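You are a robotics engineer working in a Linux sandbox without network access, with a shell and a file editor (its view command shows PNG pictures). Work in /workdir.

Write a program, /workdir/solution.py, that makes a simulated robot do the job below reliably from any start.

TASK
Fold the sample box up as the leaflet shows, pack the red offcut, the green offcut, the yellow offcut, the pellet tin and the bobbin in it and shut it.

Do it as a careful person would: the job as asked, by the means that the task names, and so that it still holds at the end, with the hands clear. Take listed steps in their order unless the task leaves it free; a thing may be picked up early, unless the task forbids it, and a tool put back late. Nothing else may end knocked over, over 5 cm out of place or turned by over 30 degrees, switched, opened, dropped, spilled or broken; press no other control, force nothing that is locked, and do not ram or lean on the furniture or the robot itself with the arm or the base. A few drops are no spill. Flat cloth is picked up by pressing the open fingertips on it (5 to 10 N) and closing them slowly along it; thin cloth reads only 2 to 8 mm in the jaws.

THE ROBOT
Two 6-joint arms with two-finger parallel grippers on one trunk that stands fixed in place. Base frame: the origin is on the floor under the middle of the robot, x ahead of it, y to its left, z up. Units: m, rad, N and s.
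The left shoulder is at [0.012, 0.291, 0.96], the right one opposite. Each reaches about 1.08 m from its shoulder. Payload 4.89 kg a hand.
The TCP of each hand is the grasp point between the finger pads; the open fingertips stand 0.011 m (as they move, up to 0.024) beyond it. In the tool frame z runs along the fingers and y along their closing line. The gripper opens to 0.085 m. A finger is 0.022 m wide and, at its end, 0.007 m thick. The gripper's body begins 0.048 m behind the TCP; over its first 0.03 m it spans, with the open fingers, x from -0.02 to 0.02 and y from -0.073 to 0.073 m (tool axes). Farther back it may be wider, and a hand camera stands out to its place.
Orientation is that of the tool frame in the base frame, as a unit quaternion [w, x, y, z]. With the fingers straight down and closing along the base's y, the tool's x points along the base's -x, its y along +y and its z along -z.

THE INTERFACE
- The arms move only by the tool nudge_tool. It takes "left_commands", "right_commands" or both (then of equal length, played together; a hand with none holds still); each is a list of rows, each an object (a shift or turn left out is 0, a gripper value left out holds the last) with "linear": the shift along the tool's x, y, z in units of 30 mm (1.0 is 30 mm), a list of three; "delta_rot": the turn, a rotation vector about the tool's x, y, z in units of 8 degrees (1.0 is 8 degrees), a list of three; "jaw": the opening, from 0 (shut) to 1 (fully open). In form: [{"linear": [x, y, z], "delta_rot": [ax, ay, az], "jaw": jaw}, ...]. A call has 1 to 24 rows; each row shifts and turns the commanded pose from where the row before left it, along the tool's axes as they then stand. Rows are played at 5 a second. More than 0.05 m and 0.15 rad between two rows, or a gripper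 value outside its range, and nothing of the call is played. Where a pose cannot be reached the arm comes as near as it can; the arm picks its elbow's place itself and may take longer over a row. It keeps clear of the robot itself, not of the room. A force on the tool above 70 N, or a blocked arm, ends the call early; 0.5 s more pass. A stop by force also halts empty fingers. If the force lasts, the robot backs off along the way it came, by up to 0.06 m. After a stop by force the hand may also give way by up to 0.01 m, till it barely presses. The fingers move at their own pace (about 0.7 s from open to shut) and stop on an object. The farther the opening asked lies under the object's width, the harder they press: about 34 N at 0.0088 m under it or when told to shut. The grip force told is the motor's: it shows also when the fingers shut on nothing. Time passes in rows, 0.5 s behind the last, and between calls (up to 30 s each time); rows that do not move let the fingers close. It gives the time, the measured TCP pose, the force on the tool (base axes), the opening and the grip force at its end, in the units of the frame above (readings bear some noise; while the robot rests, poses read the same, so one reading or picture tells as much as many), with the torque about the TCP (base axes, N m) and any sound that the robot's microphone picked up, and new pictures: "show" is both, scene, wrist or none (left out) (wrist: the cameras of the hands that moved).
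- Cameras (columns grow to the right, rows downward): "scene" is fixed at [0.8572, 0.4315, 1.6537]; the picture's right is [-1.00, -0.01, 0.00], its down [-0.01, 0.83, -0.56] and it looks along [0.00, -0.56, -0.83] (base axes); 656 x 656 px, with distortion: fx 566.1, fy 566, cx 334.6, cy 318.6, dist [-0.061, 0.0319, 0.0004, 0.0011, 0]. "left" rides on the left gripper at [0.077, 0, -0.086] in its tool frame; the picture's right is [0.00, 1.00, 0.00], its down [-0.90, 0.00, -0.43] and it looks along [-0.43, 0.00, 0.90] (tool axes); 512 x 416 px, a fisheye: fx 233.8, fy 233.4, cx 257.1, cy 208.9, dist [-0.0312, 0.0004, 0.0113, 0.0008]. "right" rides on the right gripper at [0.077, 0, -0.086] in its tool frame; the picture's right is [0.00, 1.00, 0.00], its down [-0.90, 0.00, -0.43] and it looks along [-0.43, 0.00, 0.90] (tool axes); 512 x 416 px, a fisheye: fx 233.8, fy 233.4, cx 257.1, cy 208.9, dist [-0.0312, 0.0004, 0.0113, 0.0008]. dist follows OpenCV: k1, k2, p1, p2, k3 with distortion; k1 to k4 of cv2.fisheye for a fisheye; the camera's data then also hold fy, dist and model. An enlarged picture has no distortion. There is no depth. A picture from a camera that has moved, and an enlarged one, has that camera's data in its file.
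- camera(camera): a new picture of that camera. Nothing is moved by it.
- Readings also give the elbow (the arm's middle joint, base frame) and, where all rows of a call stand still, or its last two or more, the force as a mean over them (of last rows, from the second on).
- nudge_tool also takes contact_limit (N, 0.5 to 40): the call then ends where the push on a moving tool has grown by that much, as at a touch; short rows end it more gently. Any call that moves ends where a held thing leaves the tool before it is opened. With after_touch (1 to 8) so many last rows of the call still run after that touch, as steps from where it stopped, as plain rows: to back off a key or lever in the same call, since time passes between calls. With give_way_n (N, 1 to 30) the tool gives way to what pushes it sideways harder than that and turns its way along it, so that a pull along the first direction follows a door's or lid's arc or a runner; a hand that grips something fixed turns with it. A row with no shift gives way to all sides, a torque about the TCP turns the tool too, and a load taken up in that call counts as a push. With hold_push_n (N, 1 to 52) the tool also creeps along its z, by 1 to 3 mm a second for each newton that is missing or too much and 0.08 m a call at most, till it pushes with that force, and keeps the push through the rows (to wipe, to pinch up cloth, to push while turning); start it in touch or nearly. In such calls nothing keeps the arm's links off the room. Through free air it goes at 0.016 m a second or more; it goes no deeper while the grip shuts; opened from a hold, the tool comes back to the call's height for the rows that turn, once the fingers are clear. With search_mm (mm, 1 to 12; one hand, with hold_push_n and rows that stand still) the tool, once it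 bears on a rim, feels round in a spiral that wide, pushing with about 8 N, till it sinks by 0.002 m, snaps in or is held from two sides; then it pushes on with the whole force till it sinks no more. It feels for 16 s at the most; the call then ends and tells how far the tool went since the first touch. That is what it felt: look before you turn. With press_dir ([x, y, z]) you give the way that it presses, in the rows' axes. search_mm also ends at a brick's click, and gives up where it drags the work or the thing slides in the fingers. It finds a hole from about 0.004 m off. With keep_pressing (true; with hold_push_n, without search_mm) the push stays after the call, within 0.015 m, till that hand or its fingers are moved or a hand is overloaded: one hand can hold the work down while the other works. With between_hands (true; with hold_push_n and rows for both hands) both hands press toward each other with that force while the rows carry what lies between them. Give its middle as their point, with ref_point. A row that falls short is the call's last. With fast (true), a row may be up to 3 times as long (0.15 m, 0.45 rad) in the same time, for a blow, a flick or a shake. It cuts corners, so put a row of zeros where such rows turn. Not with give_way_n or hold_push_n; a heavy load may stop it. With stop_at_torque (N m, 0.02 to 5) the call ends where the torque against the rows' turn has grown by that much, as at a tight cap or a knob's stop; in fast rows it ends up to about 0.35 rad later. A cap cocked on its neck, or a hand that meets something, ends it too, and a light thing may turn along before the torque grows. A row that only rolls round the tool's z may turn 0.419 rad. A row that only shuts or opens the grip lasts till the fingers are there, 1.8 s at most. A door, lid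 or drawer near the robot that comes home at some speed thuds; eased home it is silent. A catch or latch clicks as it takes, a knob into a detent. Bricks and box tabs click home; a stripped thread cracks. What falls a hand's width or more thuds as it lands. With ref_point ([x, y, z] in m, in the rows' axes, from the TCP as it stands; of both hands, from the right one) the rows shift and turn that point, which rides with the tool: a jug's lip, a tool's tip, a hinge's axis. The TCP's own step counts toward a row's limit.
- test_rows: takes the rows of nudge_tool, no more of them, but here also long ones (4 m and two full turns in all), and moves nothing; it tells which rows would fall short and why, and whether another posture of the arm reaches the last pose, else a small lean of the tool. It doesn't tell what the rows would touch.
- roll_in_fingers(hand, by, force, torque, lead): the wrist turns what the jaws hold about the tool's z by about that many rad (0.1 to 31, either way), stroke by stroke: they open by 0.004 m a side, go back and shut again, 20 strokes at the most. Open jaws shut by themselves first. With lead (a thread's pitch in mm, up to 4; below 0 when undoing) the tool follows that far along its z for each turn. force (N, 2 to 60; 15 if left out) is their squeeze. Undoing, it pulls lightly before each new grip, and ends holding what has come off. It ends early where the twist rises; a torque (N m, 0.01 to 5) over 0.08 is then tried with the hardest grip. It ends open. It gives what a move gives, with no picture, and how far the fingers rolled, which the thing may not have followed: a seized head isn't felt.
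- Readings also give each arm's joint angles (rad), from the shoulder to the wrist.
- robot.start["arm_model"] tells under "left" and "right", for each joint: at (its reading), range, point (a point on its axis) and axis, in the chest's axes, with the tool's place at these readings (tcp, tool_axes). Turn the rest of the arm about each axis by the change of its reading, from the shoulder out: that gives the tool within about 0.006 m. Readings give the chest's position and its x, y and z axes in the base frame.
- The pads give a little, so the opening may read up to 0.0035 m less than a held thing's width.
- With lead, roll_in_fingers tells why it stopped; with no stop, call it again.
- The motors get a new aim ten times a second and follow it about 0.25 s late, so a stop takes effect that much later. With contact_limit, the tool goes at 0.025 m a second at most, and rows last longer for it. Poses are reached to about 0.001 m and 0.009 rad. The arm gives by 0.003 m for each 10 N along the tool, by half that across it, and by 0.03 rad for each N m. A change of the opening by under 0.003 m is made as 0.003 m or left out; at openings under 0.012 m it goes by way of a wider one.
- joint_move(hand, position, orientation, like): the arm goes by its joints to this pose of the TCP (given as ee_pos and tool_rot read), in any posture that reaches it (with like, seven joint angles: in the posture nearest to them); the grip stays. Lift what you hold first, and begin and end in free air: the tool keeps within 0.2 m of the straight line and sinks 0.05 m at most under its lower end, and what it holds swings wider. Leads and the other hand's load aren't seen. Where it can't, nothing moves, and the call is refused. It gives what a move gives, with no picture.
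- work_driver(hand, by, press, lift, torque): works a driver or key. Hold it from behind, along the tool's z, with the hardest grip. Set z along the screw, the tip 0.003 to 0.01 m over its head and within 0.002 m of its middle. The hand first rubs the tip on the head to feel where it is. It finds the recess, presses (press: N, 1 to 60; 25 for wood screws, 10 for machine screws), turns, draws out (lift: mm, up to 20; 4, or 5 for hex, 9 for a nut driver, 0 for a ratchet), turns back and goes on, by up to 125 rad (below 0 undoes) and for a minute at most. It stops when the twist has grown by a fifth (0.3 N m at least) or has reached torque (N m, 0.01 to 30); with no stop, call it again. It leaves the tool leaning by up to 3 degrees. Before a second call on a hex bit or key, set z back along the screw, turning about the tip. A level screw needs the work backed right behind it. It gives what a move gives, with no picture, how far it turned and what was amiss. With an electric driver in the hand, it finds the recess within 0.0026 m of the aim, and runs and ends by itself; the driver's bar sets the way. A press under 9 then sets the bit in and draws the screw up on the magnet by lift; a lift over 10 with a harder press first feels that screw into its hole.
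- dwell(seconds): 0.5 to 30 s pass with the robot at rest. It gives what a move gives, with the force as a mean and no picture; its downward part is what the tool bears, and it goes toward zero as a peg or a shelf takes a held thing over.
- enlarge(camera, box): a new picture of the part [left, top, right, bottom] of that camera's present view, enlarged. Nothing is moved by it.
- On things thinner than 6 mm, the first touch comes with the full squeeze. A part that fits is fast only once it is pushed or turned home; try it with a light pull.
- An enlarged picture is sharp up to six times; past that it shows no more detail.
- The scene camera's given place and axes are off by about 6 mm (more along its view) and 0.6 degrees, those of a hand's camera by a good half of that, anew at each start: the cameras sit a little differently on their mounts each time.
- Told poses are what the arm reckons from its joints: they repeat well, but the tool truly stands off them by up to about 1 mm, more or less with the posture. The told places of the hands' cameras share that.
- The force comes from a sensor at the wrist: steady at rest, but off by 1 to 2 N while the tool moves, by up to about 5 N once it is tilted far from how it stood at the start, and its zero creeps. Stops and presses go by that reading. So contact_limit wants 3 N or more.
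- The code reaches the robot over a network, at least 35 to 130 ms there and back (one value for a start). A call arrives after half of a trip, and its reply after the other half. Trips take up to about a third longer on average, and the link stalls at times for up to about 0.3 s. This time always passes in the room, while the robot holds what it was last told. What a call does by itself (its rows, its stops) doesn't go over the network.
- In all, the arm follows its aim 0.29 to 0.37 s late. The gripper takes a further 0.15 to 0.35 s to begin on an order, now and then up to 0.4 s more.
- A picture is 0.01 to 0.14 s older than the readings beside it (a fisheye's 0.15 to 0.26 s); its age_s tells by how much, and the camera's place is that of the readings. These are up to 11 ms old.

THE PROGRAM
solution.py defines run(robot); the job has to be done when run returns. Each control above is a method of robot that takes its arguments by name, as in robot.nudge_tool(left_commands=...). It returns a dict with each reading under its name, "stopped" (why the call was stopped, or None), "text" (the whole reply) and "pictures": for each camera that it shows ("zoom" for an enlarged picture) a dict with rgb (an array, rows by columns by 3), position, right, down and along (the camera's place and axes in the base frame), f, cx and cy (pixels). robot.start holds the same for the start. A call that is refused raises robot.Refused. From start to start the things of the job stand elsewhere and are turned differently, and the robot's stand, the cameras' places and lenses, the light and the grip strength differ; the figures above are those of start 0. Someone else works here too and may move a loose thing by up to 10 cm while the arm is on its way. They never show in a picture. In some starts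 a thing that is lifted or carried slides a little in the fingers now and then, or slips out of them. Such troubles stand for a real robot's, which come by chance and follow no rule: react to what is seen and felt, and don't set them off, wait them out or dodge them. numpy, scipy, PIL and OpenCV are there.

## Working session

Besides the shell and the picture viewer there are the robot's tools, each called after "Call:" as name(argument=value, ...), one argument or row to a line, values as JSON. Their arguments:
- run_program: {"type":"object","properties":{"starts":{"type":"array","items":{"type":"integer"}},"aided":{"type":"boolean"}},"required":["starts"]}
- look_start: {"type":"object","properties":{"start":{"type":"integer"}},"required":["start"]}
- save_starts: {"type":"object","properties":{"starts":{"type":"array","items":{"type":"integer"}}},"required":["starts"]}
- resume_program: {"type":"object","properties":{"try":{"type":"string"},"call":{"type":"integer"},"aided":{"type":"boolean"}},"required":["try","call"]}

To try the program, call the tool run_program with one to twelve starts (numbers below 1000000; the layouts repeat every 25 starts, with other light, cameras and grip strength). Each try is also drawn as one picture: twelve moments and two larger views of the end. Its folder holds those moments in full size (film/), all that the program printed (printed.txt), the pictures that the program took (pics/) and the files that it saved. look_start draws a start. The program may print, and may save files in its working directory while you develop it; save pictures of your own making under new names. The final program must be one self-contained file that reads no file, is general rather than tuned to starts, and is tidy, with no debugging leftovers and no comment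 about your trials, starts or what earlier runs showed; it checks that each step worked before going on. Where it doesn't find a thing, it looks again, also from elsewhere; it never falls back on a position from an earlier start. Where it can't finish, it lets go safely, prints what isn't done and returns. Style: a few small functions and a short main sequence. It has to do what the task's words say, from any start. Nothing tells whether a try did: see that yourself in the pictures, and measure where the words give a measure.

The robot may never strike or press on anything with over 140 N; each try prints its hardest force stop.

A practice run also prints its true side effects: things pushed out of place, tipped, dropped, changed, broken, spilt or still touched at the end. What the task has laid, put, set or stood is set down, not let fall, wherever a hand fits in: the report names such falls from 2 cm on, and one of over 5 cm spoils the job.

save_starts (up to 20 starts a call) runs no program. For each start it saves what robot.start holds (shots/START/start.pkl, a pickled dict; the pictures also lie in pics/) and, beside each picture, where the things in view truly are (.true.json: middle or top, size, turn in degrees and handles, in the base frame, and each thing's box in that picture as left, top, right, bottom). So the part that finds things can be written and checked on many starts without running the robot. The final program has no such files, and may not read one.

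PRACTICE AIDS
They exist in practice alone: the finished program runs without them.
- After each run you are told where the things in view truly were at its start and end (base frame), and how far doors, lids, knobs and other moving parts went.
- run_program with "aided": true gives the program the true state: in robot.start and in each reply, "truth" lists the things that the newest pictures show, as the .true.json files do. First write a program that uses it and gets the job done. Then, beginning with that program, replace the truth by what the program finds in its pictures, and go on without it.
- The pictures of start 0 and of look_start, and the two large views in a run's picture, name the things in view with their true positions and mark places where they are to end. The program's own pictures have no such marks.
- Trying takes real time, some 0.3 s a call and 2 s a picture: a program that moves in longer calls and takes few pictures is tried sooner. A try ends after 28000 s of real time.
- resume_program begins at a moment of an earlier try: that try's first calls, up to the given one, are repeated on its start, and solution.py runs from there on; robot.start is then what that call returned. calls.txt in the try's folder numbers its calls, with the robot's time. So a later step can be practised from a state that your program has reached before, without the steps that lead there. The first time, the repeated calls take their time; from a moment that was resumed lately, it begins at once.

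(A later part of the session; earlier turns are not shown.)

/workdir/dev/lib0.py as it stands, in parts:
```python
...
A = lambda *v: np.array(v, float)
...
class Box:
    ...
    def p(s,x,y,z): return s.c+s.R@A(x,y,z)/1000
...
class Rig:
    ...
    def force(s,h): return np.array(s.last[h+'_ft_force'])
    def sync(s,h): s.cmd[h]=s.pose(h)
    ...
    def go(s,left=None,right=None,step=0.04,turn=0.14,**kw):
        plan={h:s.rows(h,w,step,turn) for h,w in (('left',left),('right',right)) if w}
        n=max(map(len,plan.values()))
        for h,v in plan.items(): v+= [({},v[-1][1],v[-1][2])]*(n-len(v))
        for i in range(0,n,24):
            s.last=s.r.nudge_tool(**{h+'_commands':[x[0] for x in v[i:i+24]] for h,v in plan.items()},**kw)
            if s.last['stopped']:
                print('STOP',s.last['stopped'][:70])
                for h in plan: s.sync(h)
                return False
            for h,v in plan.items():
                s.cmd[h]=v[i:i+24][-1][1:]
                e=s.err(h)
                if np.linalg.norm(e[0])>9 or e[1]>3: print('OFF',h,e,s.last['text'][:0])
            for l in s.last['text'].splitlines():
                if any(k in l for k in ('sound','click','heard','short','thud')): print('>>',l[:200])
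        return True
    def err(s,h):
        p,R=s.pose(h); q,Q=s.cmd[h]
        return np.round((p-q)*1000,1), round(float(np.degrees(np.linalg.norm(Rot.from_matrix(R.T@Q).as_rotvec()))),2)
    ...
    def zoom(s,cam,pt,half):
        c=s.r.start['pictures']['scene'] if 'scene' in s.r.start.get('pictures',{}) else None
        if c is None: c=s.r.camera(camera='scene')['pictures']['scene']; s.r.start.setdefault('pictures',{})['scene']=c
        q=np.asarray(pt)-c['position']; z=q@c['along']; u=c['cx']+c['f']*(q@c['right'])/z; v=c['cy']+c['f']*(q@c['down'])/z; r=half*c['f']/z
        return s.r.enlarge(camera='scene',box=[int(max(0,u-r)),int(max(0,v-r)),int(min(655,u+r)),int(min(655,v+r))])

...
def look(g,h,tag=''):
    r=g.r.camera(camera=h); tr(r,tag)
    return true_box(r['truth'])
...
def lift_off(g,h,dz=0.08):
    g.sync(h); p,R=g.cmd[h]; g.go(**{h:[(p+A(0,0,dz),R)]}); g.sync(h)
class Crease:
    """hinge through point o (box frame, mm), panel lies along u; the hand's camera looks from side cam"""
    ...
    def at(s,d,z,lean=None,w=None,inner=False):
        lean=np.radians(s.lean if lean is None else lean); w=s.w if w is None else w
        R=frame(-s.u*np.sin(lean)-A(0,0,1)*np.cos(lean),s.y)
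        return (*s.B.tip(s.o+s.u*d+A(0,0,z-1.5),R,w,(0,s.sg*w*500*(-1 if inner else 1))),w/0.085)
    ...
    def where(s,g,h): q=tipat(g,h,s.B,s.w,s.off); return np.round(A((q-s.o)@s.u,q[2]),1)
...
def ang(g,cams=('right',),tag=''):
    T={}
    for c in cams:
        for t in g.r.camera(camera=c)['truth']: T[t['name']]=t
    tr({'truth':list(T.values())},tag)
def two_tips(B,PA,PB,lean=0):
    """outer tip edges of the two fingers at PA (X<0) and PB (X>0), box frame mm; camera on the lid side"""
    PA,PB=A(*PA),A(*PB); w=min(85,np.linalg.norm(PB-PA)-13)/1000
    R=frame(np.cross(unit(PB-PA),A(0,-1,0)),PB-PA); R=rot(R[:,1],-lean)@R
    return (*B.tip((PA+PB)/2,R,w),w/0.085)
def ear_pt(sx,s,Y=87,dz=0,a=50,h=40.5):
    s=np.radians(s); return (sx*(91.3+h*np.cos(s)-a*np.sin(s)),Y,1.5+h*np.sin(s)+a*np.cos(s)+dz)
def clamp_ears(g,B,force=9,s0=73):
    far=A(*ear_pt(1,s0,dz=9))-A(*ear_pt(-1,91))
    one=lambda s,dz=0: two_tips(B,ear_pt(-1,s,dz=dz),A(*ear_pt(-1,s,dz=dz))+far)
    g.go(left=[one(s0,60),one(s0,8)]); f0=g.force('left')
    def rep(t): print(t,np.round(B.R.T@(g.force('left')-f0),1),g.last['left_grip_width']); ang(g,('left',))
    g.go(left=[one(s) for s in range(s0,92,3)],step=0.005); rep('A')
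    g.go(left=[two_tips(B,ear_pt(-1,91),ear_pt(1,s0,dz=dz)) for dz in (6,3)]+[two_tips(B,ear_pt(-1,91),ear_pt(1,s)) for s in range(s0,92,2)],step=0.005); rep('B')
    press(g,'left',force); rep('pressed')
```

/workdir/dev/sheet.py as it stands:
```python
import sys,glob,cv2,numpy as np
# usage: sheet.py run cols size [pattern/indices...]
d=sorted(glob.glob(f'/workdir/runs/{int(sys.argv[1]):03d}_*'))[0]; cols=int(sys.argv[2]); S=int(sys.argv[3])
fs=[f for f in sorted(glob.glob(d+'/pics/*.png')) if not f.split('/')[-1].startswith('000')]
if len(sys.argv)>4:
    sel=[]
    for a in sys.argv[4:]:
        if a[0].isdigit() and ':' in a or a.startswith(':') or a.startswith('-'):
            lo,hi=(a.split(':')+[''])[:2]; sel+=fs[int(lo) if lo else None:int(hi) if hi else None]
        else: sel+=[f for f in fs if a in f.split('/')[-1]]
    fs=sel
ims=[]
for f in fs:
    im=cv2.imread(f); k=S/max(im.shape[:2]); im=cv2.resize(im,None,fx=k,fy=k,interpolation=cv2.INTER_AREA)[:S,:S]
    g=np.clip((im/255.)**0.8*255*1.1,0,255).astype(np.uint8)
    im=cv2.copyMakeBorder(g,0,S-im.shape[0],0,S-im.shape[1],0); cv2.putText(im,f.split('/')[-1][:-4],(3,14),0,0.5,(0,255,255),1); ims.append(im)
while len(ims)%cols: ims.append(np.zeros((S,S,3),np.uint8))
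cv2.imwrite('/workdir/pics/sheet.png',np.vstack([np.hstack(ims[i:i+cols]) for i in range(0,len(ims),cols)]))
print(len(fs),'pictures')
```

View /workdir/pics/sheet.png

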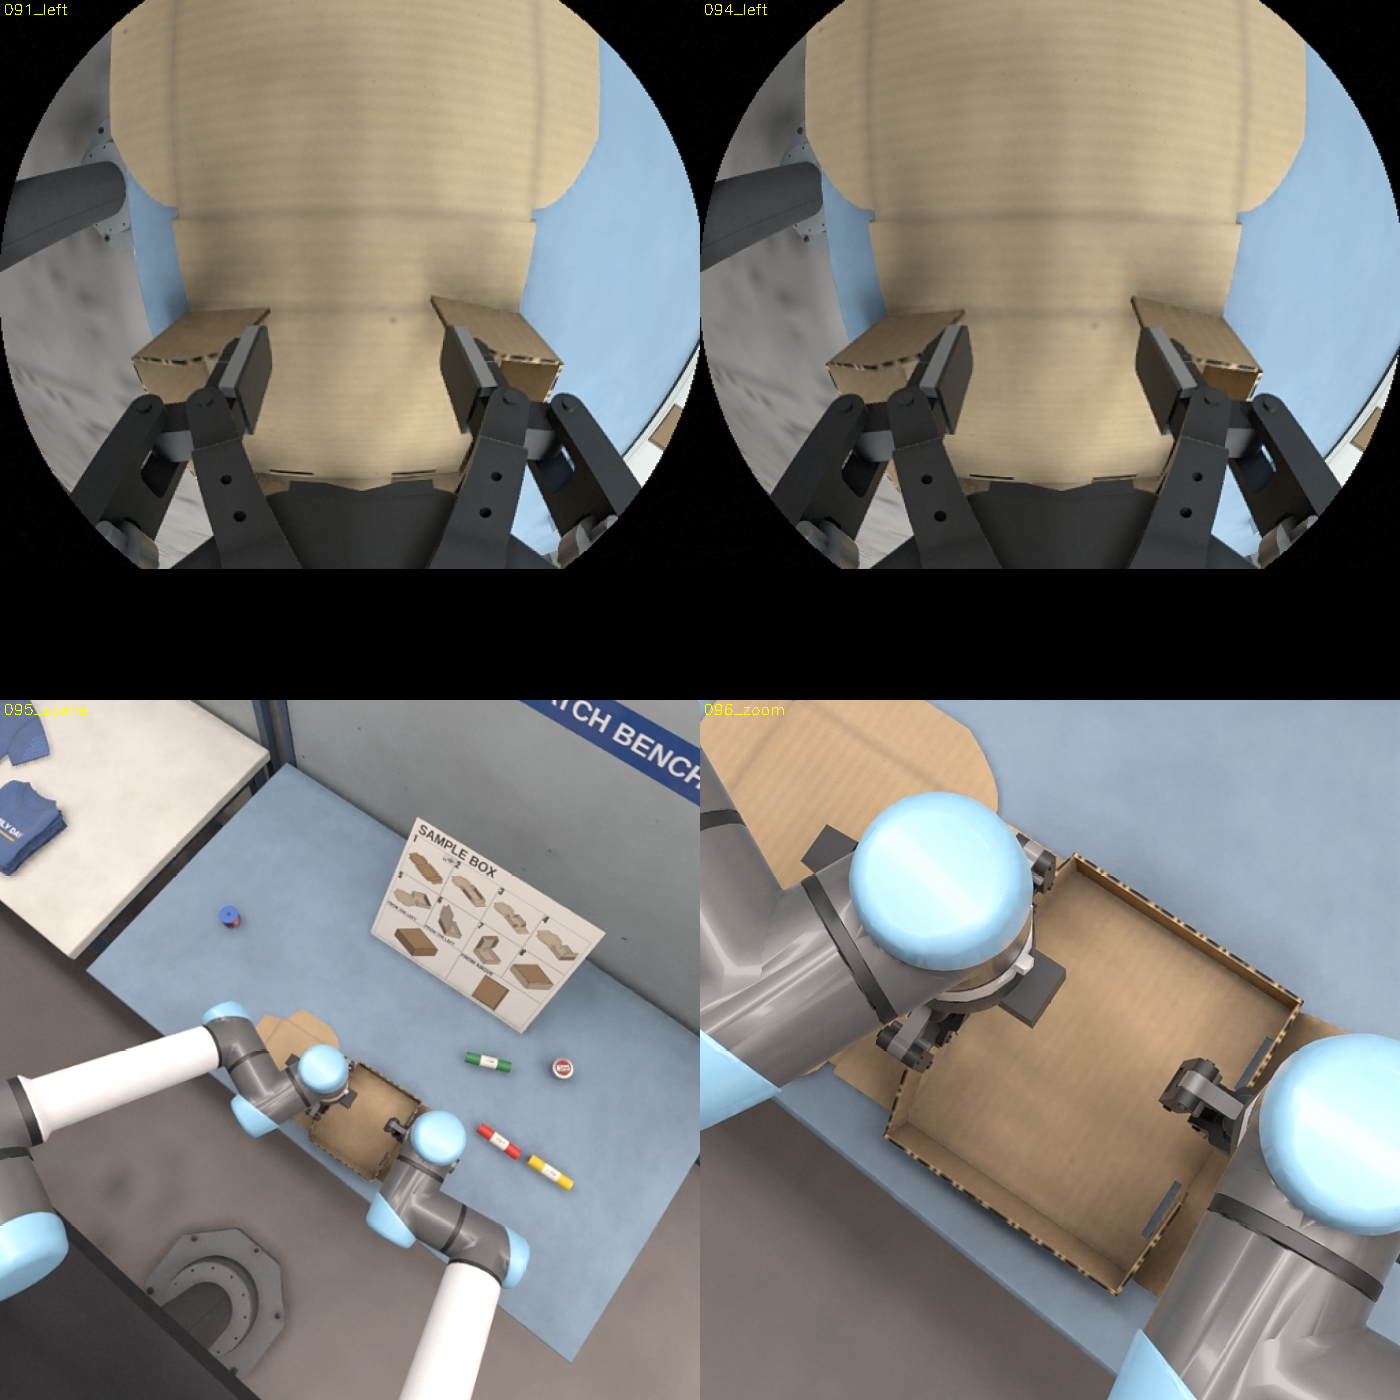

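```bash
cd /workdir; tail -26 runs/036_start6/calls.txt | cut -c1-150
python - <<'EOF'
s=open('dev/lib0.py').read()
s=s.replace("g.go(left=[one(s) for s in range(s0,92,3)],step=0.005); rep('A')","g.go(left=[one(s0,-3)],step=0.004); rep('A0'); g.go(left=[one(s,-3) for s in range(s0,92,3)],step=0.005); rep('A')")
s=s.replace("g.go(left=[two_tips(B,ear_pt(-1,91),ear_pt(1,s0,dz=dz)) for dz in (6,3)]+[two_tips(B,ear_pt(-1,91),ear_pt(1,s)) for s in range(s0,92,2)],step=0.005)","g.go(left=[two_tips(B,ear_pt(-1,91,dz=-3),ear_pt(1,s0,dz=dz)) for dz in (3,0,-3)]+[two_tips(B,ear_pt(-1,91,dz=-3),ear_pt(1,s,dz=-3)) for s in range(s0,92,2)],step=0.005)")
open('dev/lib0.py','w').write(s)
EOF
cat > dev/e10.py <<'EOF'
def run(robot):
    g=Rig(robot); g.jaw['left']=0; h='right'
    B=look(g,h)
    lift_off(g,'left',0.1)
    clamp_ears(g,B); g.zoom('scene',B.p(0,20,30),0.2)
EOF
cat dev/lib0.py dev/e10.py > solution.py
```

```text
49 107.0 s nudge_tool
50 108.4 s nudge_tool
51 108.5 s camera
52 108.6 s camera
53 111.2 s nudge_tool
54 112.8 s nudge_tool
55 116.9 s nudge_tool
56 119.2 s nudge_tool
57 123.2 s nudge_tool
58 123.3 s camera
59 126.6 s nudge_tool
60 126.7 s camera
61 132.1 s nudge_tool
62 132.2 s camera
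63 134.7 s nudge_tool
64 134.8 s camera
65 136.2 s nudge_tool
66 139.9 s nudge_tool
67 142.3 s nudge_tool
68 142.4 s camera
69 146.1 s nudge_tool
70 146.2 s camera
71 147.6 s nudge_tool
72 147.7 s camera
73 147.8 s camera
74 147.9 s enlarge
```

Call:
resume_program(
  try="036_start6",
  call=64,
  aided=true,
)

```text
start 6: the program ran to its end; ended at 149 s after 13 calls; force stops 0; side effects: lot box right back ear is still touched; lot box left back ear is still touched; picture: runs/037_start6/film.png
truly, at the start (base frame, m): sample box middle [0.72, -0.067, 0.741], turned 6.0 degrees; red offcut middle [0.86, -0.315, 0.752], turned 91.0 degrees; sample box inside top [0.72, -0.065, 0.743], turned 6.0 degrees; green offcut middle [0.988, -0.199, 0.752], turned -66.0 degrees; yellow offcut middle [0.872, -0.437, 0.752], turned -87.0 degrees; pellet tin middle [1.072, -0.335, 0.755], turned 130.0 degrees; bobbin middle [0.903, 0.484, 0.755], turned 98.0 degrees; sample box left lid wing middle [0.591, 0.13, 0.741], turned to 0.0 degrees (shut 90.0, open 0.0); sample box left back ear middle [0.593, 0.025, 0.741], turned to 0.0 degrees (shut 90.0, open 0.0); sample box lid middle [0.697, 0.139, 0.741], turned to 0.0 degrees (shut 90.0, open 0.0); sample box back wall middle [0.708, 0.039, 0.741], turned to -0.0 degrees (shut 90.0, open 0.0); sample box inner wall middle [0.738, -0.227, 0.741], turned to -0.0 degrees (shut 90.0, open 0.0); sample box left side middle [0.605, -0.08, 0.741], turned to 0.0 degrees (shut 90.0, open 0.0); sample box lid flap middle [0.686, 0.235, 0.741], turned to 0.0 degrees (shut 90.0, open 0.0); sample box left front ear middle [0.617, -0.187, 0.741], turned to -0.0 degrees (shut 90.0, open 0.0); sample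 box wall top middle [0.735, -0.2, 0.741], turned to -0.0 degrees (shut 90.0, open 0.0)
truly, at the end (base frame, m): sample box middle [0.724, -0.065, 0.741], turned 4.0 degrees; red offcut middle [0.86, -0.315, 0.752], turned 91.0 degrees; sample box inside top [0.724, -0.063, 0.743], turned 4.0 degrees; green offcut middle [0.988, -0.199, 0.752], turned -66.0 degrees; yellow offcut middle [0.872, -0.437, 0.752], turned -87.0 degrees; pellet tin middle [1.072, -0.335, 0.755], turned 130.0 degrees; bobbin middle [0.903, 0.484, 0.755], turned 98.0 degrees; sample box back wall middle [0.716, 0.041, 0.741], turned to 0.0 degrees (shut 90.0, open 0.0); sample box inner wall middle [0.734, -0.194, 0.803], turned to 2.8 degrees (shut 90.0, open 0.0); sample box right back ear middle [0.781, 0.024, 0.765], turned to 77.5 degrees (shut 90.0, open 0.0); sample box left back ear middle [0.654, 0.014, 0.766], turned to 78.6 degrees (shut 90.0, open 0.0); sample box wall top middle [0.733, -0.183, 0.778], turned to 20.5 degrees (shut 90.0, open 0.0); sample box front wall middle [0.732, -0.164, 0.758], turned to 43.1 degrees (shut 90.0, open 0.0); sample box right front ear middle [0.791, -0.139, 0.765], turned to 89.1 degrees (shut 90.0, open 0.0); sample box left front ear middle [0.668, -0.149, 0.766], turned to 87.0 degrees (shut 90.0, open 0.0); sample box right side middle [0.814, -0.058, 0.766], turned to 92.0 degrees (shut 90.0, open 0.0)
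truly, parts that move: sample box left lid wing turns from 90 (shut) to 0 (open) degrees: 0 at the start, 0 to 0 on the way, 0 at the end; sample box left back ear turns from 90 (shut) to 0 (open) degrees: 0 at the start, 0 to 79 on the way, 78.6 at the end; sample box lid turns from 90 (shut) to 0 (open) degrees: 0 at the start, -0.2 to 0 on the way, -0.2 at the end; sample box back wall turns from 90 (shut) to 0 (open) degrees: -0 at the start, -0 to 0.3 on the way, 0 at the end; sample box inner wall turns from 90 (shut) to 0 (open) degrees: -0 at the start, -0 to 15.3 on the way, 2.8 at the end; sample box left side turns from 90 (shut) to 0 (open) degrees: 0 at the start, 0 to 74.4 on the way, 74.4 at the end; sample box lid flap turns from 90 (shut) to 0 (open) degrees: 0 at the start, 0 to 0 on the way, 0 at the end; sample box left front ear turns from 90 (shut) to 0 (open) degrees: -0 at the start, -0 to 88.3 on the way, 87 at the end
    box[0.725, -0.065, 0.741] y4.0 t0 fw=44 iw=3 lbe=79 lfe=87 rbe=79 rfe=89 rs=74 wt=20
OFF left (array([ -0.9,  -2.4, -18.3]), 1.07) 
A0 [0.3 0.1 1.4] 0.0852
    box[0.725, -0.064, 0.741] y4.0 t0 fw=43 iw=3 lbe=79 lfe=87 ls=74 rbe=79 rfe=89 wt=20
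A [-0.2  0.   2. ] 0.0852
    box[0.725, -0.064, 0.741] y4.0 t0 fw=43 iw=3 lbe=79 lfe=88 rbe=79 rfe=89 rs=74 wt=20
B [0.  0.  3.4] 0.0676
    box[0.724, -0.065, 0.741] y4.0 t0 fw=43 iw=3 lbe=78 lfe=87 rbe=77 rfe=89 rs=92 wt=20
pressed [ 0.8 -0.5  7.3] 0.068
    box[0.724, -0.065, 0.741] y4.0 t0 fw=43 iw=3 lbe=78 lfe=87 rbe=77 rfe=89 rs=92 wt=20
```

```bash
cd /workdir; tail -4 runs/037_start6/calls.txt
cat > dev/e11.py <<'EOF'
def run(robot):
    g=Rig(robot); h='right'
    B=look(g,h)
    C=Crease(B,(0,-81.5),(0,-1),(-1,0))
    def U(d,z,lean,w=None,do=2.5):
        if w is None: w=(do-d)/np.cos(np.radians(lean))
        return C.at(d,z,lean,w=min(w,85)/1000,inner=True)
    g.go(right=[U(85,110,20,60),U(80,72,35,60)]); f0=g.force(h)
    def rep(t): print(t,np.round(C.B.R.T@(g.force(h)-f0),1),g.err(h)[0],g.last[h+'_grip_width']); ang(g)
    for seg in ([(57,66,35,60),(38,73,35,60),(20,77,35,60)],[(0,76,35,60),(-18,69,35,55)],[(-30,61,33,48),(-36,52,30)],[(-36,43,26),(-33,35,22)],[(-29,29,17),(-23,24.5,12)],[(-18,22,8),(-13.5,21.5,4)]):
        ok=g.go(right=[U(*p) for p in seg],step=0.006); rep(seg[-1])
        if not ok or np.linalg.norm(g.force(h)-f0)>25: return
    g.go(right=[U(-7,21,0,7)]*4); rep('pinch'); print(g.last['text'][-200:])
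    g.go(right=[U(-16,21,0,25)]*4+[U(-16,100,0,25)],step=0.02)
    B=look(g,h,'rest'); g.zoom('scene',B.p(0,-60,30),0.17)
EOF
cat dev/lib0.py dev/e11.py > solution.py
```

```text
74 148.5 s nudge_tool
75 148.7 s camera
76 148.8 s camera
77 148.9 s enlarge
```

Call:
resume_program(
  try="037_start6",
  call=75,
  aided=true,
)

```text
start 6: the program ran to its end; ended at 163 s after 12 calls; force stops 0; side effects: lot box front is still touched; lot box inner is still touched; lot box right back ear is still touched; lot box left back ear is still touched; picture: runs/038_start6/film.png
truly, at the start (base frame, m): sample box middle [0.72, -0.067, 0.741], turned 6.0 degrees; red offcut middle [0.86, -0.315, 0.752], turned 91.0 degrees; sample box inside top [0.72, -0.065, 0.743], turned 6.0 degrees; green offcut middle [0.988, -0.199, 0.752], turned -66.0 degrees; yellow offcut middle [0.872, -0.437, 0.752], turned -87.0 degrees; pellet tin middle [1.072, -0.335, 0.755], turned 130.0 degrees; bobbin middle [0.903, 0.484, 0.755], turned 98.0 degrees; sample box left lid wing middle [0.591, 0.13, 0.741], turned to 0.0 degrees (shut 90.0, open 0.0); sample box left back ear middle [0.593, 0.025, 0.741], turned to 0.0 degrees (shut 90.0, open 0.0); sample box lid middle [0.697, 0.139, 0.741], turned to 0.0 degrees (shut 90.0, open 0.0); sample box back wall middle [0.708, 0.039, 0.741], turned to -0.0 degrees (shut 90.0, open 0.0); sample box inner wall middle [0.738, -0.227, 0.741], turned to -0.0 degrees (shut 90.0, open 0.0); sample box left side middle [0.605, -0.08, 0.741], turned to 0.0 degrees (shut 90.0, open 0.0); sample box lid flap middle [0.686, 0.235, 0.741], turned to 0.0 degrees (shut 90.0, open 0.0); sample box left front ear middle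 [0.617, -0.187, 0.741], turned to -0.0 degrees (shut 90.0, open 0.0); sample box wall top middle [0.735, -0.2, 0.741], turned to -0.0 degrees (shut 90.0, open 0.0)
truly, at the end (base frame, m): sample box middle [0.724, -0.065, 0.741], turned 4.0 degrees; red offcut middle [0.86, -0.315, 0.752], turned 91.0 degrees; sample box inside top [0.724, -0.063, 0.743], turned 4.0 degrees; green offcut middle [0.988, -0.199, 0.752], turned -66.0 degrees; yellow offcut middle [0.872, -0.437, 0.752], turned -87.0 degrees; pellet tin middle [1.072, -0.335, 0.755], turned 130.0 degrees; bobbin middle [0.903, 0.484, 0.755], turned 98.0 degrees; sample box wall top middle [0.73, -0.143, 0.79], turned to 97.8 degrees (shut 90.0, open 0.0); sample box inner wall middle [0.728, -0.124, 0.771], turned to 41.6 degrees (shut 90.0, open 0.0); sample box front wall middle [0.73, -0.146, 0.766], turned to 89.3 degrees (shut 90.0, open 0.0); sample box back wall middle [0.716, 0.041, 0.741], turned to 0.1 degrees (shut 90.0, open 0.0); sample box left front ear middle [0.669, -0.147, 0.765], turned to 89.6 degrees (shut 90.0, open 0.0); sample box right front ear middle [0.791, -0.138, 0.765], turned to 89.6 degrees (shut 90.0, open 0.0); sample box right back ear middle [0.781, 0.024, 0.765], turned to 78.6 degrees (shut 90.0, open 0.0); sample box left back ear middle [0.654, 0.014, 0.765], turned to 79.2 degrees (shut 90.0, open 0.0); sample box left side middle [0.633, -0.071, 0.766], turned to 91.6 degrees (shut 90.0, open 0.0)
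truly, parts that move: sample box left lid wing turns from 90 (shut) to 0 (open) degrees: 0 at the start, 0 to 0 on the way, 0 at the end; sample box left back ear turns from 90 (shut) to 0 (open) degrees: 0 at the start, 0 to 79.2 on the way, 79.2 at the end; sample box lid turns from 90 (shut) to 0 (open) degrees: 0 at the start, 0 to 0 on the way, -0 at the end; sample box back wall turns from 90 (shut) to 0 (open) degrees: -0 at the start, -0 to 1.2 on the way, 0.1 at the end; sample box inner wall turns from 90 (shut) to 0 (open) degrees: -0 at the start, -0 to 41.6 on the way, 41.6 at the end; sample box left side turns from 90 (shut) to 0 (open) degrees: 0 at the start, 0 to 92 on the way, 91.6 at the end; sample box lid flap turns from 90 (shut) to 0 (open) degrees: 0 at the start, 0 to 0 on the way, 0 at the end; sample box left front ear turns from 90 (shut) to 0 (open) degrees: -0 at the start, -0 to 90 on the way, 89.6 at the end
    box[0.724, -0.065, 0.741] y4.0 t0 fw=43 iw=3 lbe=78 lfe=87 rbe=77 rfe=89 rs=92 wt=20
(20, 77, 35, 60) [ 0.  -1.3  1.3] [-0.6 -0.1  1.7] 0.0601
    box[0.724, -0.065, 0.743] y4.0 t1 fw=69 iw=3 lbe=79 lfe=89 rbe=78 rfe=89 rs=92 wt=24
(-18, 69, 35, 55) [ 0.2 -2.6  3.1] [-0.5  0.   2.1] 0.0556
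    box[0.724, -0.065, 0.741] y4.0 t0 fw=90 iw=7 lbe=78 lfe=90 rbe=78 rfe=90 rs=92 wt=37
(-36, 52, 30) [-1.5 -1.3  7.6] [-0.4  0.1  4.5] 0.0472
    box[0.724, -0.065, 0.741] y4.0 t0 fw=90 iw=14 lbe=78 lfe=90 ls=92 rbe=78 rfe=90 wt=69
(-33, 35, 22) [-0.2  1.   7.6] [-0.3  0.6  3.5] 0.0387
    box[0.724, -0.065, 0.741] y4.0 t0 fw=90 iw=37 lbe=78 lfe=90 ls=92 rbe=78 rfe=90 wt=89
STOP stopped in row 2 (right hand): the held thing left the tool; the comma
(-23, 24.5, 12) [1.1 2.9 1.2] [0. 0. 0.] 0.0272
    box[0.724, -0.065, 0.741] y4.0 t0 fw=89 iw=42 lbe=79 lfe=90 ls=92 rbe=79 rfe=90 wt=98
```

```bash
cd /workdir; tail -4 runs/038_start6/calls.txt
cat > dev/e11.py <<'EOF'
def run(robot):
    g=Rig(robot); h='right'
    B=look(g,h)
    C=Crease(B,(0,-81.5),(0,-1),(-1,0))
    def U(d,z,lean,w=None,do=2.5):
        if w is None: w=(do-d)/np.cos(np.radians(lean))
        return C.at(d,z,lean,w=min(w,85)/1000,inner=True)
    f0=A(0,0,0)
    def rep(t): print(t,np.round(C.B.R.T@(g.force(h)-f0),1),g.err(h)[0],g.last[h+'_grip_width'],g.last[h+'_grip_force'],g.last['text'].splitlines()[0][:200]); ang(g)
    for seg in ([(-23,24.5,12)],[(-18,22,8),(-13.5,21.5,4)]):
        ok=g.go(right=[U(*p) for p in seg],step=0.006); rep(seg[-1])
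        if np.linalg.norm(g.force(h)-f0)>25: return
    g.go(right=[U(-7,21,0,7)]*4); rep('pinch'); print(g.last['text'][-200:])
    g.go(right=[U(-16,21,0,25)]*4+[U(-16,100,0,25)],step=0.02)
    B=look(g,h,'rest'); g.zoom('scene',B.p(0,-60,30),0.17)
EOF
cat dev/lib0.py dev/e11.py > solution.py
```

```text
84 160.7 s nudge_tool
85 160.8 s camera
86 162.7 s nudge_tool
87 162.8 s camera
```

Call:
resume_program(
  try="038_start6",
  call=87,
  aided=true,
)

```text
start 6: the program ran to its end; ended at 171 s after 11 calls; force stops 0; side effects: lot box right back ear is still touched; lot box left back ear is still touched; picture: runs/039_start6/film.png
truly, at the start (base frame, m): sample box middle [0.72, -0.067, 0.741], turned 6.0 degrees; red offcut middle [0.86, -0.315, 0.752], turned 91.0 degrees; sample box inside top [0.72, -0.065, 0.743], turned 6.0 degrees; green offcut middle [0.988, -0.199, 0.752], turned -66.0 degrees; yellow offcut middle [0.872, -0.437, 0.752], turned -87.0 degrees; pellet tin middle [1.072, -0.335, 0.755], turned 130.0 degrees; bobbin middle [0.903, 0.484, 0.755], turned 98.0 degrees; sample box left lid wing middle [0.591, 0.13, 0.741], turned to 0.0 degrees (shut 90.0, open 0.0); sample box left back ear middle [0.593, 0.025, 0.741], turned to 0.0 degrees (shut 90.0, open 0.0); sample box lid middle [0.697, 0.139, 0.741], turned to 0.0 degrees (shut 90.0, open 0.0); sample box back wall middle [0.708, 0.039, 0.741], turned to -0.0 degrees (shut 90.0, open 0.0); sample box inner wall middle [0.738, -0.227, 0.741], turned to -0.0 degrees (shut 90.0, open 0.0); sample box left side middle [0.605, -0.08, 0.741], turned to 0.0 degrees (shut 90.0, open 0.0); sample box lid flap middle [0.686, 0.235, 0.741], turned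 to 0.0 degrees (shut 90.0, open 0.0); sample box left front ear middle [0.617, -0.187, 0.741], turned to -0.0 degrees (shut 90.0, open 0.0); sample box wall top middle [0.735, -0.2, 0.741], turned to -0.0 degrees (shut 90.0, open 0.0)
truly, at the end (base frame, m): sample box middle [0.725, -0.078, 0.756], turned 4.0 degrees; red offcut middle [0.86, -0.315, 0.752], turned 91.0 degrees; sample box inside top [0.725, -0.077, 0.757], turned 4.0 degrees; green offcut middle [0.988, -0.199, 0.752], turned -66.0 degrees; yellow offcut middle [0.872, -0.437, 0.752], turned -87.0 degrees; pellet tin middle [1.072, -0.335, 0.755], turned 130.0 degrees; bobbin middle [0.903, 0.484, 0.755], turned 98.0 degrees; sample box inner wall middle [0.731, -0.157, 0.832], turned to 32.7 degrees (shut 90.0, open 0.0); sample box back wall middle [0.717, 0.026, 0.741], turned to 10.5 degrees (shut 90.0, open 0.0); sample box wall top middle [0.733, -0.18, 0.817], turned to 56.5 degrees (shut 90.0, open 0.0); sample box right back ear middle [0.784, 0.017, 0.765], turned to 69.6 degrees (shut 90.0, open 0.0); sample box left back ear middle [0.652, 0.007, 0.765], turned to 69.6 degrees (shut 90.0, open 0.0); sample box front wall middle [0.732, -0.17, 0.793], turned to 51.2 degrees (shut 90.0, open 0.0); sample box left front ear middle [0.668, -0.157, 0.795], turned to 87.2 degrees (shut 90.0, open 0.0); sample box right front ear middle [0.793, -0.146, 0.795], turned to 88.7 degrees (shut 90.0, open 0.0); sample box lid middle [0.709, 0.127, 0.742], turned to 0.1 degrees (shut 90.0, open 0.0)
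truly, parts that move: sample box left lid wing turns from 90 (shut) to 0 (open) degrees: 0 at the start, 0 to 0 on the way, 0 at the end; sample box left back ear turns from 90 (shut) to 0 (open) degrees: 0 at the start, 0 to 79.2 on the way, 69.6 at the end; sample box lid turns from 90 (shut) to 0 (open) degrees: 0 at the start, 0 to 0.1 on the way, 0.1 at the end; sample box back wall turns from 90 (shut) to 0 (open) degrees: -0 at the start, -0 to 10.6 on the way, 10.5 at the end; sample box inner wall turns from 90 (shut) to 0 (open) degrees: -0 at the start, -0 to 61 on the way, 32.7 at the end; sample box left side turns from 90 (shut) to 0 (open) degrees: 0 at the start, 0 to 92 on the way, 91.6 at the end; sample box lid flap turns from 90 (shut) to 0 (open) degrees: 0 at the start, 0 to 0 on the way, 0 at the end; sample box left front ear turns from 90 (shut) to 0 (open) degrees: -0 at the start, -0 to 90 on the way, 87.2 at the end
    box[0.724, -0.065, 0.741] y4.0 t0 fw=89 iw=42 lbe=79 lfe=90 ls=92 rbe=79 rfe=90 wt=98
(-23, 24.5, 12) [-0.8  1.7  6.9] [-0.1  0.   2. ] 0.0268 1.9 time: 163.9
    box[0.724, -0.065, 0.741] y4.0 t0 fw=89 iw=47 lbe=79 lfe=90 ls=92 rbe=79 rfe=90 wt=98
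(-13.5, 21.5, 4) [-0.6  3.1  6.4] [0.6 0.4 1.8] 0.0196 12.3 time: 165.7
    box[0.724, -0.067, 0.741] y5.0 t0 fw=89 iw=61 lbe=76 lfe=90 ls=92 rbe=76 rfe=90 wt=98
pinch [-1.2  2.3  4.7] [0.4 0.9 2.5] 0.0196 26.6 time: 167.4
    box[0.724, -0.068, 0.741] y5.0 t0 fw=89 iw=61 lbe=74 lfe=90 ls=92 rbe=75 rfe=90 wt=98
1, -0.353, 1.2639]
right joints allow a turn about the tool's z of: [2.793, -3.142]
chest position: [-0.0002, 0.0, 0.9601]
chest axes: [[1.0, 0.0, 0.0004], [0.0, 1.0, -0.0001], [-0.0004, 0.0001, 1.0]]
   rest box[0.725, -0.078, 0.756] y4.0 t10 bw=10 fw=51 iw=33 lbe=70 lfe=87 rbe=70 rfe=89 wt=56
```

```bash
cd /workdir; python - <<'EOF'
s=open('dev/lib0.py').read()
s=s.replace("""            if s.last['stopped']:
                print('STOP',s.last['stopped'][:70])""","""            if s.last['stopped']:
                print('STOP',s.last['stopped'][:200])""")
s=s.replace("if any(k in l for k in ('sound','click','heard','short','thud'))","if any(k in l for k in ('sound','click','heard','short','thud','microph'))")
open('dev/lib0.py','w').write(s)
EOF
cat > dev/e11.py <<'EOF'
def run(robot):
    g=Rig(robot); h='right'
    B=look(g,h)
    C=Crease(B,(0,-81.5),(0,-1),(-1,0))
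    def U(d,z,lean,w=None,do=2.5):
        if w is None: w=(do-d)/np.cos(np.radians(lean))
        return C.at(d,z,lean,w=min(w,85)/1000,inner=True)
    f0=A(0,0,0)
    def rep(t): print(t,np.round(C.B.R.T@(g.force(h)-f0),1),g.err(h)[0],g.last[h+'_grip_width'],g.last[h+'_grip_force']); ang(g)
    for seg in ([(-35,29,17),(-33,21,11)],[(-29,13,5),(-27,7,0),(-27,4,-2)],[(-22,4,-1.5),(-18,4,-1)],[(-14,4,-0.5),(-11,4,0)]):
        ok=g.go(right=[U(*p) for p in seg],step=0.005)
        if not ok: g.go(right=[U(*seg[-1])],step=0.005)
        rep(seg[-1])
        if np.linalg.norm(g.force(h)-f0)>25: return
    g.go(right=[U(-6,4,0,6)]*4); rep('pinch'); print(g.last.keys())
    g.go(right=[U(-10,4,0,13)]*4); rep('loose')
    g.go(right=[U(-16,4,0,25)]*4); rep('open'); g.zoom('scene',B.p(0,-60,30),0.17)
EOF
cat dev/lib0.py dev/e11.py > solution.py
```

```text
(no output)
```

Call:
resume_program(
  try="038_start6",
  call=85,
  aided=true,
)

```text
start 6: the program ran to its end; ended at 175 s after 17 calls; force stops 0; side effects: lot box is still touched; lot box inner is still touched; lot box right back ear is still touched; lot box left back ear is still touched; picture: runs/040_start6/film.png
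truly, at the start (base frame, m): sample box middle [0.72, -0.067, 0.741], turned 6.0 degrees; red offcut middle [0.86, -0.315, 0.752], turned 91.0 degrees; sample box inside top [0.72, -0.065, 0.743], turned 6.0 degrees; green offcut middle [0.988, -0.199, 0.752], turned -66.0 degrees; yellow offcut middle [0.872, -0.437, 0.752], turned -87.0 degrees; pellet tin middle [1.072, -0.335, 0.755], turned 130.0 degrees; bobbin middle [0.903, 0.484, 0.755], turned 98.0 degrees; sample box left lid wing middle [0.591, 0.13, 0.741], turned to 0.0 degrees (shut 90.0, open 0.0); sample box left back ear middle [0.593, 0.025, 0.741], turned to 0.0 degrees (shut 90.0, open 0.0); sample box lid middle [0.697, 0.139, 0.741], turned to 0.0 degrees (shut 90.0, open 0.0); sample box back wall middle [0.708, 0.039, 0.741], turned to -0.0 degrees (shut 90.0, open 0.0); sample box inner wall middle [0.738, -0.227, 0.741], turned to -0.0 degrees (shut 90.0, open 0.0); sample box left side middle [0.605, -0.08, 0.741], turned to 0.0 degrees (shut 90.0, open 0.0); sample box lid flap middle [0.686, 0.235, 0.741], turned to 0.0 degrees (shut 90.0, open 0.0); sample box left front ear middle [0.617, -0.187, 0.741], turned to -0.0 degrees (shut 90.0, open 0.0); sample box wall top middle [0.735, -0.2, 0.741], turned to -0.0 degrees (shut 90.0, open 0.0)
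truly, at the end (base frame, m): sample box middle [0.724, -0.067, 0.741], turned 5.0 degrees; red offcut middle [0.86, -0.315, 0.752], turned 91.0 degrees; sample box inside top [0.724, -0.065, 0.743], turned 5.0 degrees; green offcut middle [0.988, -0.199, 0.752], turned -66.0 degrees; yellow offcut middle [0.872, -0.437, 0.752], turned -87.0 degrees; pellet tin middle [1.072, -0.335, 0.755], turned 130.0 degrees; bobbin middle [0.903, 0.484, 0.755], turned 98.0 degrees; sample box inner wall middle [0.73, -0.141, 0.769], turned to 108.9 degrees (shut 90.0, open 0.0); sample box front wall middle [0.731, -0.148, 0.766], turned to 89.8 degrees (shut 90.0, open 0.0); sample box wall top middle [0.73, -0.145, 0.792], turned to 69.5 degrees (shut 90.0, open 0.0); sample box back wall middle [0.716, 0.039, 0.741], turned to 0.1 degrees (shut 90.0, open 0.0); sample box left front ear middle [0.669, -0.15, 0.765], turned to 89.6 degrees (shut 90.0, open 0.0); sample box right front ear middle [0.792, -0.14, 0.765], turned to 89.6 degrees (shut 90.0, open 0.0); sample box right back ear middle [0.781, 0.023, 0.765], turned to 75.6 degrees (shut 90.0, open 0.0); sample box left back ear middle [0.654, 0.013, 0.765], turned to 75.9 degrees (shut 90.0, open 0.0); sample box left side middle [0.634, -0.074, 0.766], turned to 91.8 degrees (shut 90.0, open 0.0)
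truly, parts that move: sample box left lid wing turns from 90 (shut) to 0 (open) degrees: 0 at the start, 0 to 0 on the way, 0 at the end; sample box left back ear turns from 90 (shut) to 0 (open) degrees: 0 at the start, 0 to 79.3 on the way, 75.9 at the end; sample box lid turns from 90 (shut) to 0 (open) degrees: 0 at the start, 0 to 0 on the way, -0 at the end; sample box back wall turns from 90 (shut) to 0 (open) degrees: -0 at the start, -0 to 1.2 on the way, 0.1 at the end; sample box inner wall turns from 90 (shut) to 0 (open) degrees: -0 at the start, -0 to 109 on the way, 108.9 at the end; sample box left side turns from 90 (shut) to 0 (open) degrees: 0 at the start, 0 to 92 on the way, 91.8 at the end; sample box lid flap turns from 90 (shut) to 0 (open) degrees: 0 at the start, 0 to 0 on the way, 0 at the end; sample box left front ear turns from 90 (shut) to 0 (open) degrees: -0 at the start, -0 to 90 on the way, 89.6 at the end
    box[0.724, -0.065, 0.741] y4.0 t0 fw=90 iw=36 lbe=79 lfe=90 ls=92 rbe=78 rfe=90 wt=88
(-33, 21, 11) [-0.9  1.   4.8] [ 0.3  0.6 -0.1] 0.0372 1.1
    box[0.724, -0.065, 0.741] y4.0 t0 fw=90 iw=39 lbe=79 lfe=90 ls=92 rbe=79 rfe=90 wt=98
(-27, 4, -2) [-0.3  0.9  4.3] [-0.3  0.7 -0.9] 0.03 2.4
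    box[0.724, -0.065, 0.741] y4.0 t0 fw=90 iw=57 lbe=79 lfe=90 ls=92 rbe=79 rfe=90 wt=98
(-18, 4, -1) [-0.1  1.3  6.8] [-0.5  0.8 -0.3] 0.0252 12.9
    box[0.724, -0.067, 0.741] y4.0 t0 fw=89 iw=71 lbe=76 lfe=90 ls=92 rbe=76 rfe=90 wt=90
(-11, 4, 0) [-1.9  1.7  6.4] [-0.1  0.1  0. ] 0.0192 19.6
    box[0.724, -0.068, 0.741] y5.0 t0 fw=89 iw=93 lbe=75 lfe=90 ls=92 rbe=75 rfe=90 wt=76
pinch [-0.1 -2.8  6. ] [ 0.3 -1.4 -0. ] 0.0108 15.9
    box[0.724, -0.067, 0.741] y5.0 t0 fw=90 iw=109 lbe=76 lfe=90 ls=92 rbe=76 rfe=90 wt=70
dict_keys(['stopped', 'text', 'time', 'left_ee_pos', 'left_tool_rot', 'left_ft_force', 'left_mean force', 'left_still pressing with', 'left_wrist_torque', 'left_grip_width', 'left_grip_force', 'left_joint angles', 'left_elbow', 'right_ee_pos', 'right_tool_rot', 'right_ft_force', 'right_mean force', 'right_wrist_torque', 'right_grip_width', 'right_grip_force', 'right_joint angles', 'right_elbow', "right joints allow a turn about the tool's z of", 'chest position', 'chest axes', 'truth', 'pictures'])
loose [ 0.1 -1.8  3.8] [-0.  -0.6 -0.8] 0.0123 0.0
    box[0.724, -0.067, 0.741] y5.0 t0 fw=90 iw=109 lbe=76 lfe=90 ls=92 rbe=76 rfe=90 wt=70
open [-0.3 -0.9  3. ] [-0.3 -0.5 -1. ] 0.0248 0.1
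    box[0.724, -0.067, 0.741] y5.0 t0 fw=90 iw=109 lbe=76 lfe=90 ls=92 rbe=76 rfe=90 wt=70
```

```bash
cd /workdir; tail -3 runs/040_start6/calls.txt
cat > dev/e12.py <<'EOF'
def run(robot):
    g=Rig(robot); h='right'
    B=look(g,h)
    C=Crease(B,(0,-81.5),(0,-1),(-1,0),lean=0,w=0)
    g.sync(h); p,R=g.cmd[h]; g.go(right=[(p+A(0,0,0.07),R)]); ang(g)
    g.go(right=[C.at(-4.5,70)]*4+[C.at(-4.5,60)]); f0=g.force(h)
    def rep(t): print(t,np.round(C.B.R.T@(g.force(h)-f0),1),C.where(g,h),g.last['text'].splitlines()[:2]); ang(g)
    for z in (52,48,44,40):
        g.go(right=[C.at(-4.5,z)]*2,step=0.003); rep(z)
    g.go(right=[C.at(-4.5,90)]); lift_off(g,'left',0.1); B=look(g,h,'rest'); ang(g,('left',)); g.zoom('scene',B.p(0,-60,30),0.17)
EOF
cat dev/lib0.py dev/e12.py > solution.py
```

```text
100 175.0 s camera
101 175.1 s camera
102 175.2 s enlarge
```

Call:
resume_program(
  try="040_start6",
  call=100,
  aided=true,
)

```text
start 6: the program ran to its end; ended at 188 s after 18 calls; force stops 0; side effects: lot box front is still touched; lot box inner is still touched; picture: runs/041_start6/film.png
truly, at the start (base frame, m): sample box middle [0.72, -0.067, 0.741], turned 6.0 degrees; red offcut middle [0.86, -0.315, 0.752], turned 91.0 degrees; sample box inside top [0.72, -0.065, 0.743], turned 6.0 degrees; green offcut middle [0.988, -0.199, 0.752], turned -66.0 degrees; yellow offcut middle [0.872, -0.437, 0.752], turned -87.0 degrees; pellet tin middle [1.072, -0.335, 0.755], turned 130.0 degrees; bobbin middle [0.903, 0.484, 0.755], turned 98.0 degrees; sample box left lid wing middle [0.591, 0.13, 0.741], turned to 0.0 degrees (shut 90.0, open 0.0); sample box left back ear middle [0.593, 0.025, 0.741], turned to 0.0 degrees (shut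 90.0, open 0.0); sample box lid middle [0.697, 0.139, 0.741], turned to 0.0 degrees (shut 90.0, open 0.0); sample box back wall middle [0.708, 0.039, 0.741], turned to -0.0 degrees (shut 90.0, open 0.0); sample box inner wall middle [0.738, -0.227, 0.741], turned to -0.0 degrees (shut 90.0, open 0.0); sample box left side middle [0.605, -0.08, 0.741], turned to 0.0 degrees (shut 90.0, open 0.0); sample box lid flap middle [0.686, 0.235, 0.741], turned to 0.0 degrees (shut 90.0, open 0.0); sample box left front ear middle [0.617, -0.187, 0.741], turned to -0.0 degrees (shut 90.0, open 0.0); sample box wall top middle [0.735, -0.2, 0.741], turned to -0.0 degrees (shut 90.0, open 0.0)
truly, at the end (base frame, m): sample box middle [0.726, -0.067, 0.784], turned 4.0 degrees; red offcut middle [0.86, -0.315, 0.752], turned 91.0 degrees; sample box inside top [0.725, -0.066, 0.785], turned 4.0 degrees; green offcut middle [0.988, -0.199, 0.752], turned -66.0 degrees; yellow offcut middle [0.872, -0.437, 0.752], turned -87.0 degrees; pellet tin middle [1.072, -0.335, 0.755], turned 130.0 degrees; bobbin middle [0.903, 0.484, 0.755], turned 98.0 degrees; sample box wall top middle [0.732, -0.143, 0.837], turned to 63.7 degrees (shut 90.0, open 0.0); sample box inner wall middle [0.731, -0.141, 0.814], turned to 116.0 degrees (shut 90.0, open 0.0); sample box front wall middle [0.732, -0.148, 0.811], turned to 90.3 degrees (shut 90.0, open 0.0); sample box left front ear middle [0.669, -0.149, 0.812], turned to 89.8 degrees (shut 90.0, open 0.0); sample box right front ear middle [0.795, -0.14, 0.812], turned to 89.8 degrees (shut 90.0, open 0.0); sample box right back ear middle [0.784, 0.024, 0.806], turned to 75.0 degrees (shut 90.0, open 0.0); sample box left back ear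 middle [0.653, 0.014, 0.806], turned to 74.3 degrees (shut 90.0, open 0.0); sample box back wall middle [0.717, 0.039, 0.779], turned to -2.0 degrees (shut 90.0, open 0.0); sample box left side middle [0.634, -0.074, 0.809], turned to 88.0 degrees (shut 90.0, open 0.0)
truly, parts that move: sample box left lid wing turns from 90 (shut) to 0 (open) degrees: 0 at the start, 0 to 0 on the way, 0 at the end; sample box left back ear turns from 90 (shut) to 0 (open) degrees: 0 at the start, 0 to 79.3 on the way, 74.3 at the end; sample box lid turns from 90 (shut) to 0 (open) degrees: 0 at the start, -1.1 to 2.7 on the way, -1.1 at the end; sample box back wall turns from 90 (shut) to 0 (open) degrees: -0 at the start, -2 to 12.5 on the way, -2 at the end; sample box inner wall turns from 90 (shut) to 0 (open) degrees: -0 at the start, -0 to 118.4 on the way, 116 at the end; sample box left side turns from 90 (shut) to 0 (open) degrees: 0 at the start, 0 to 91.8 on the way, 88 at the end; sample box lid flap turns from 90 (shut) to 0 (open) degrees: 0 at the start, 0 to 0 on the way, 0 at the end; sample box left front ear turns from 90 (shut) to 0 (open) degrees: -0 at the start, -0 to 90 on the way, 89.8 at the end
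    box[0.724, -0.067, 0.741] y5.0 t0 fw=90 iw=109 lbe=76 ls=92 rbe=76 rs=92 wt=70
    box[0.725, -0.074, 0.756] y4.0 t10 bw=10 fw=80 iw=69 lbe=73 lfe=89 rbe=73 rs=89 wt=56
52 [-0.4 -1.5  0.6] [-2.8 51.6] ['time: 180.2', 'left_ee_pos: [0.7196, 0.0228, 0.7889]']
    box[0.726, -0.07, 0.746] y5.0 t3 bw=3 fw=90 iw=117 lbe=73 ls=91 rbe=73 rs=91 wt=62
48 [-0.5 -1.2  1.3] [-3.  47.7] ['time: 181.7', 'left_ee_pos: [0.7195, 0.0227, 0.7888]']
    box[0.725, -0.068, 0.744] y5.0 t2 bw=2 fw=90 iw=116 lbe=74 ls=92 rbe=74 rs=92 wt=64
44 [-1.6 -0.6  1.8] [-3.3 44.2] ['time: 183.2', 'left_ee_pos: [0.7195, 0.0222, 0.7889]']
    box[0.726, -0.067, 0.742] y5.0 t0 fw=90 iw=114 lbe=74 ls=92 rbe=75 rs=92 wt=65
40 [-3.7 -0.8  6.4] [-3.7 43.2] ['time: 184.7', 'left_ee_pos: [0.7198, 0.0221, 0.7888]']
    box[0.725, -0.067, 0.741] y5.0 t0 fw=90 iw=114 lbe=75 ls=92 rbe=75 rs=92 wt=66
   rest box[0.726, -0.067, 0.784] y4.0 t2 bw=-2 fw=90 iw=116 lbe=74 lfe=90 ls=88 rbe=75 rs=88 wt=64
    box[0.726, -0.067, 0.784] y4.0 t2 bw=-2 fw=90 iw=116 lbe=74 lfe=90 ls=88 rbe=75 rfe=90 wt=64
```

```bash
cd /workdir; ls runs/041_start6/pics | grep png | tail -14; python dev/sheet.py 41 3 600 -11:-5
```

```text
130_right.png
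131_right.png
133_right.png
137_right.png
139_right.png
141_right.png
143_right.png
146_right.png
147_left.png
148_scene.png
149_zoom.png
6 pictures
```

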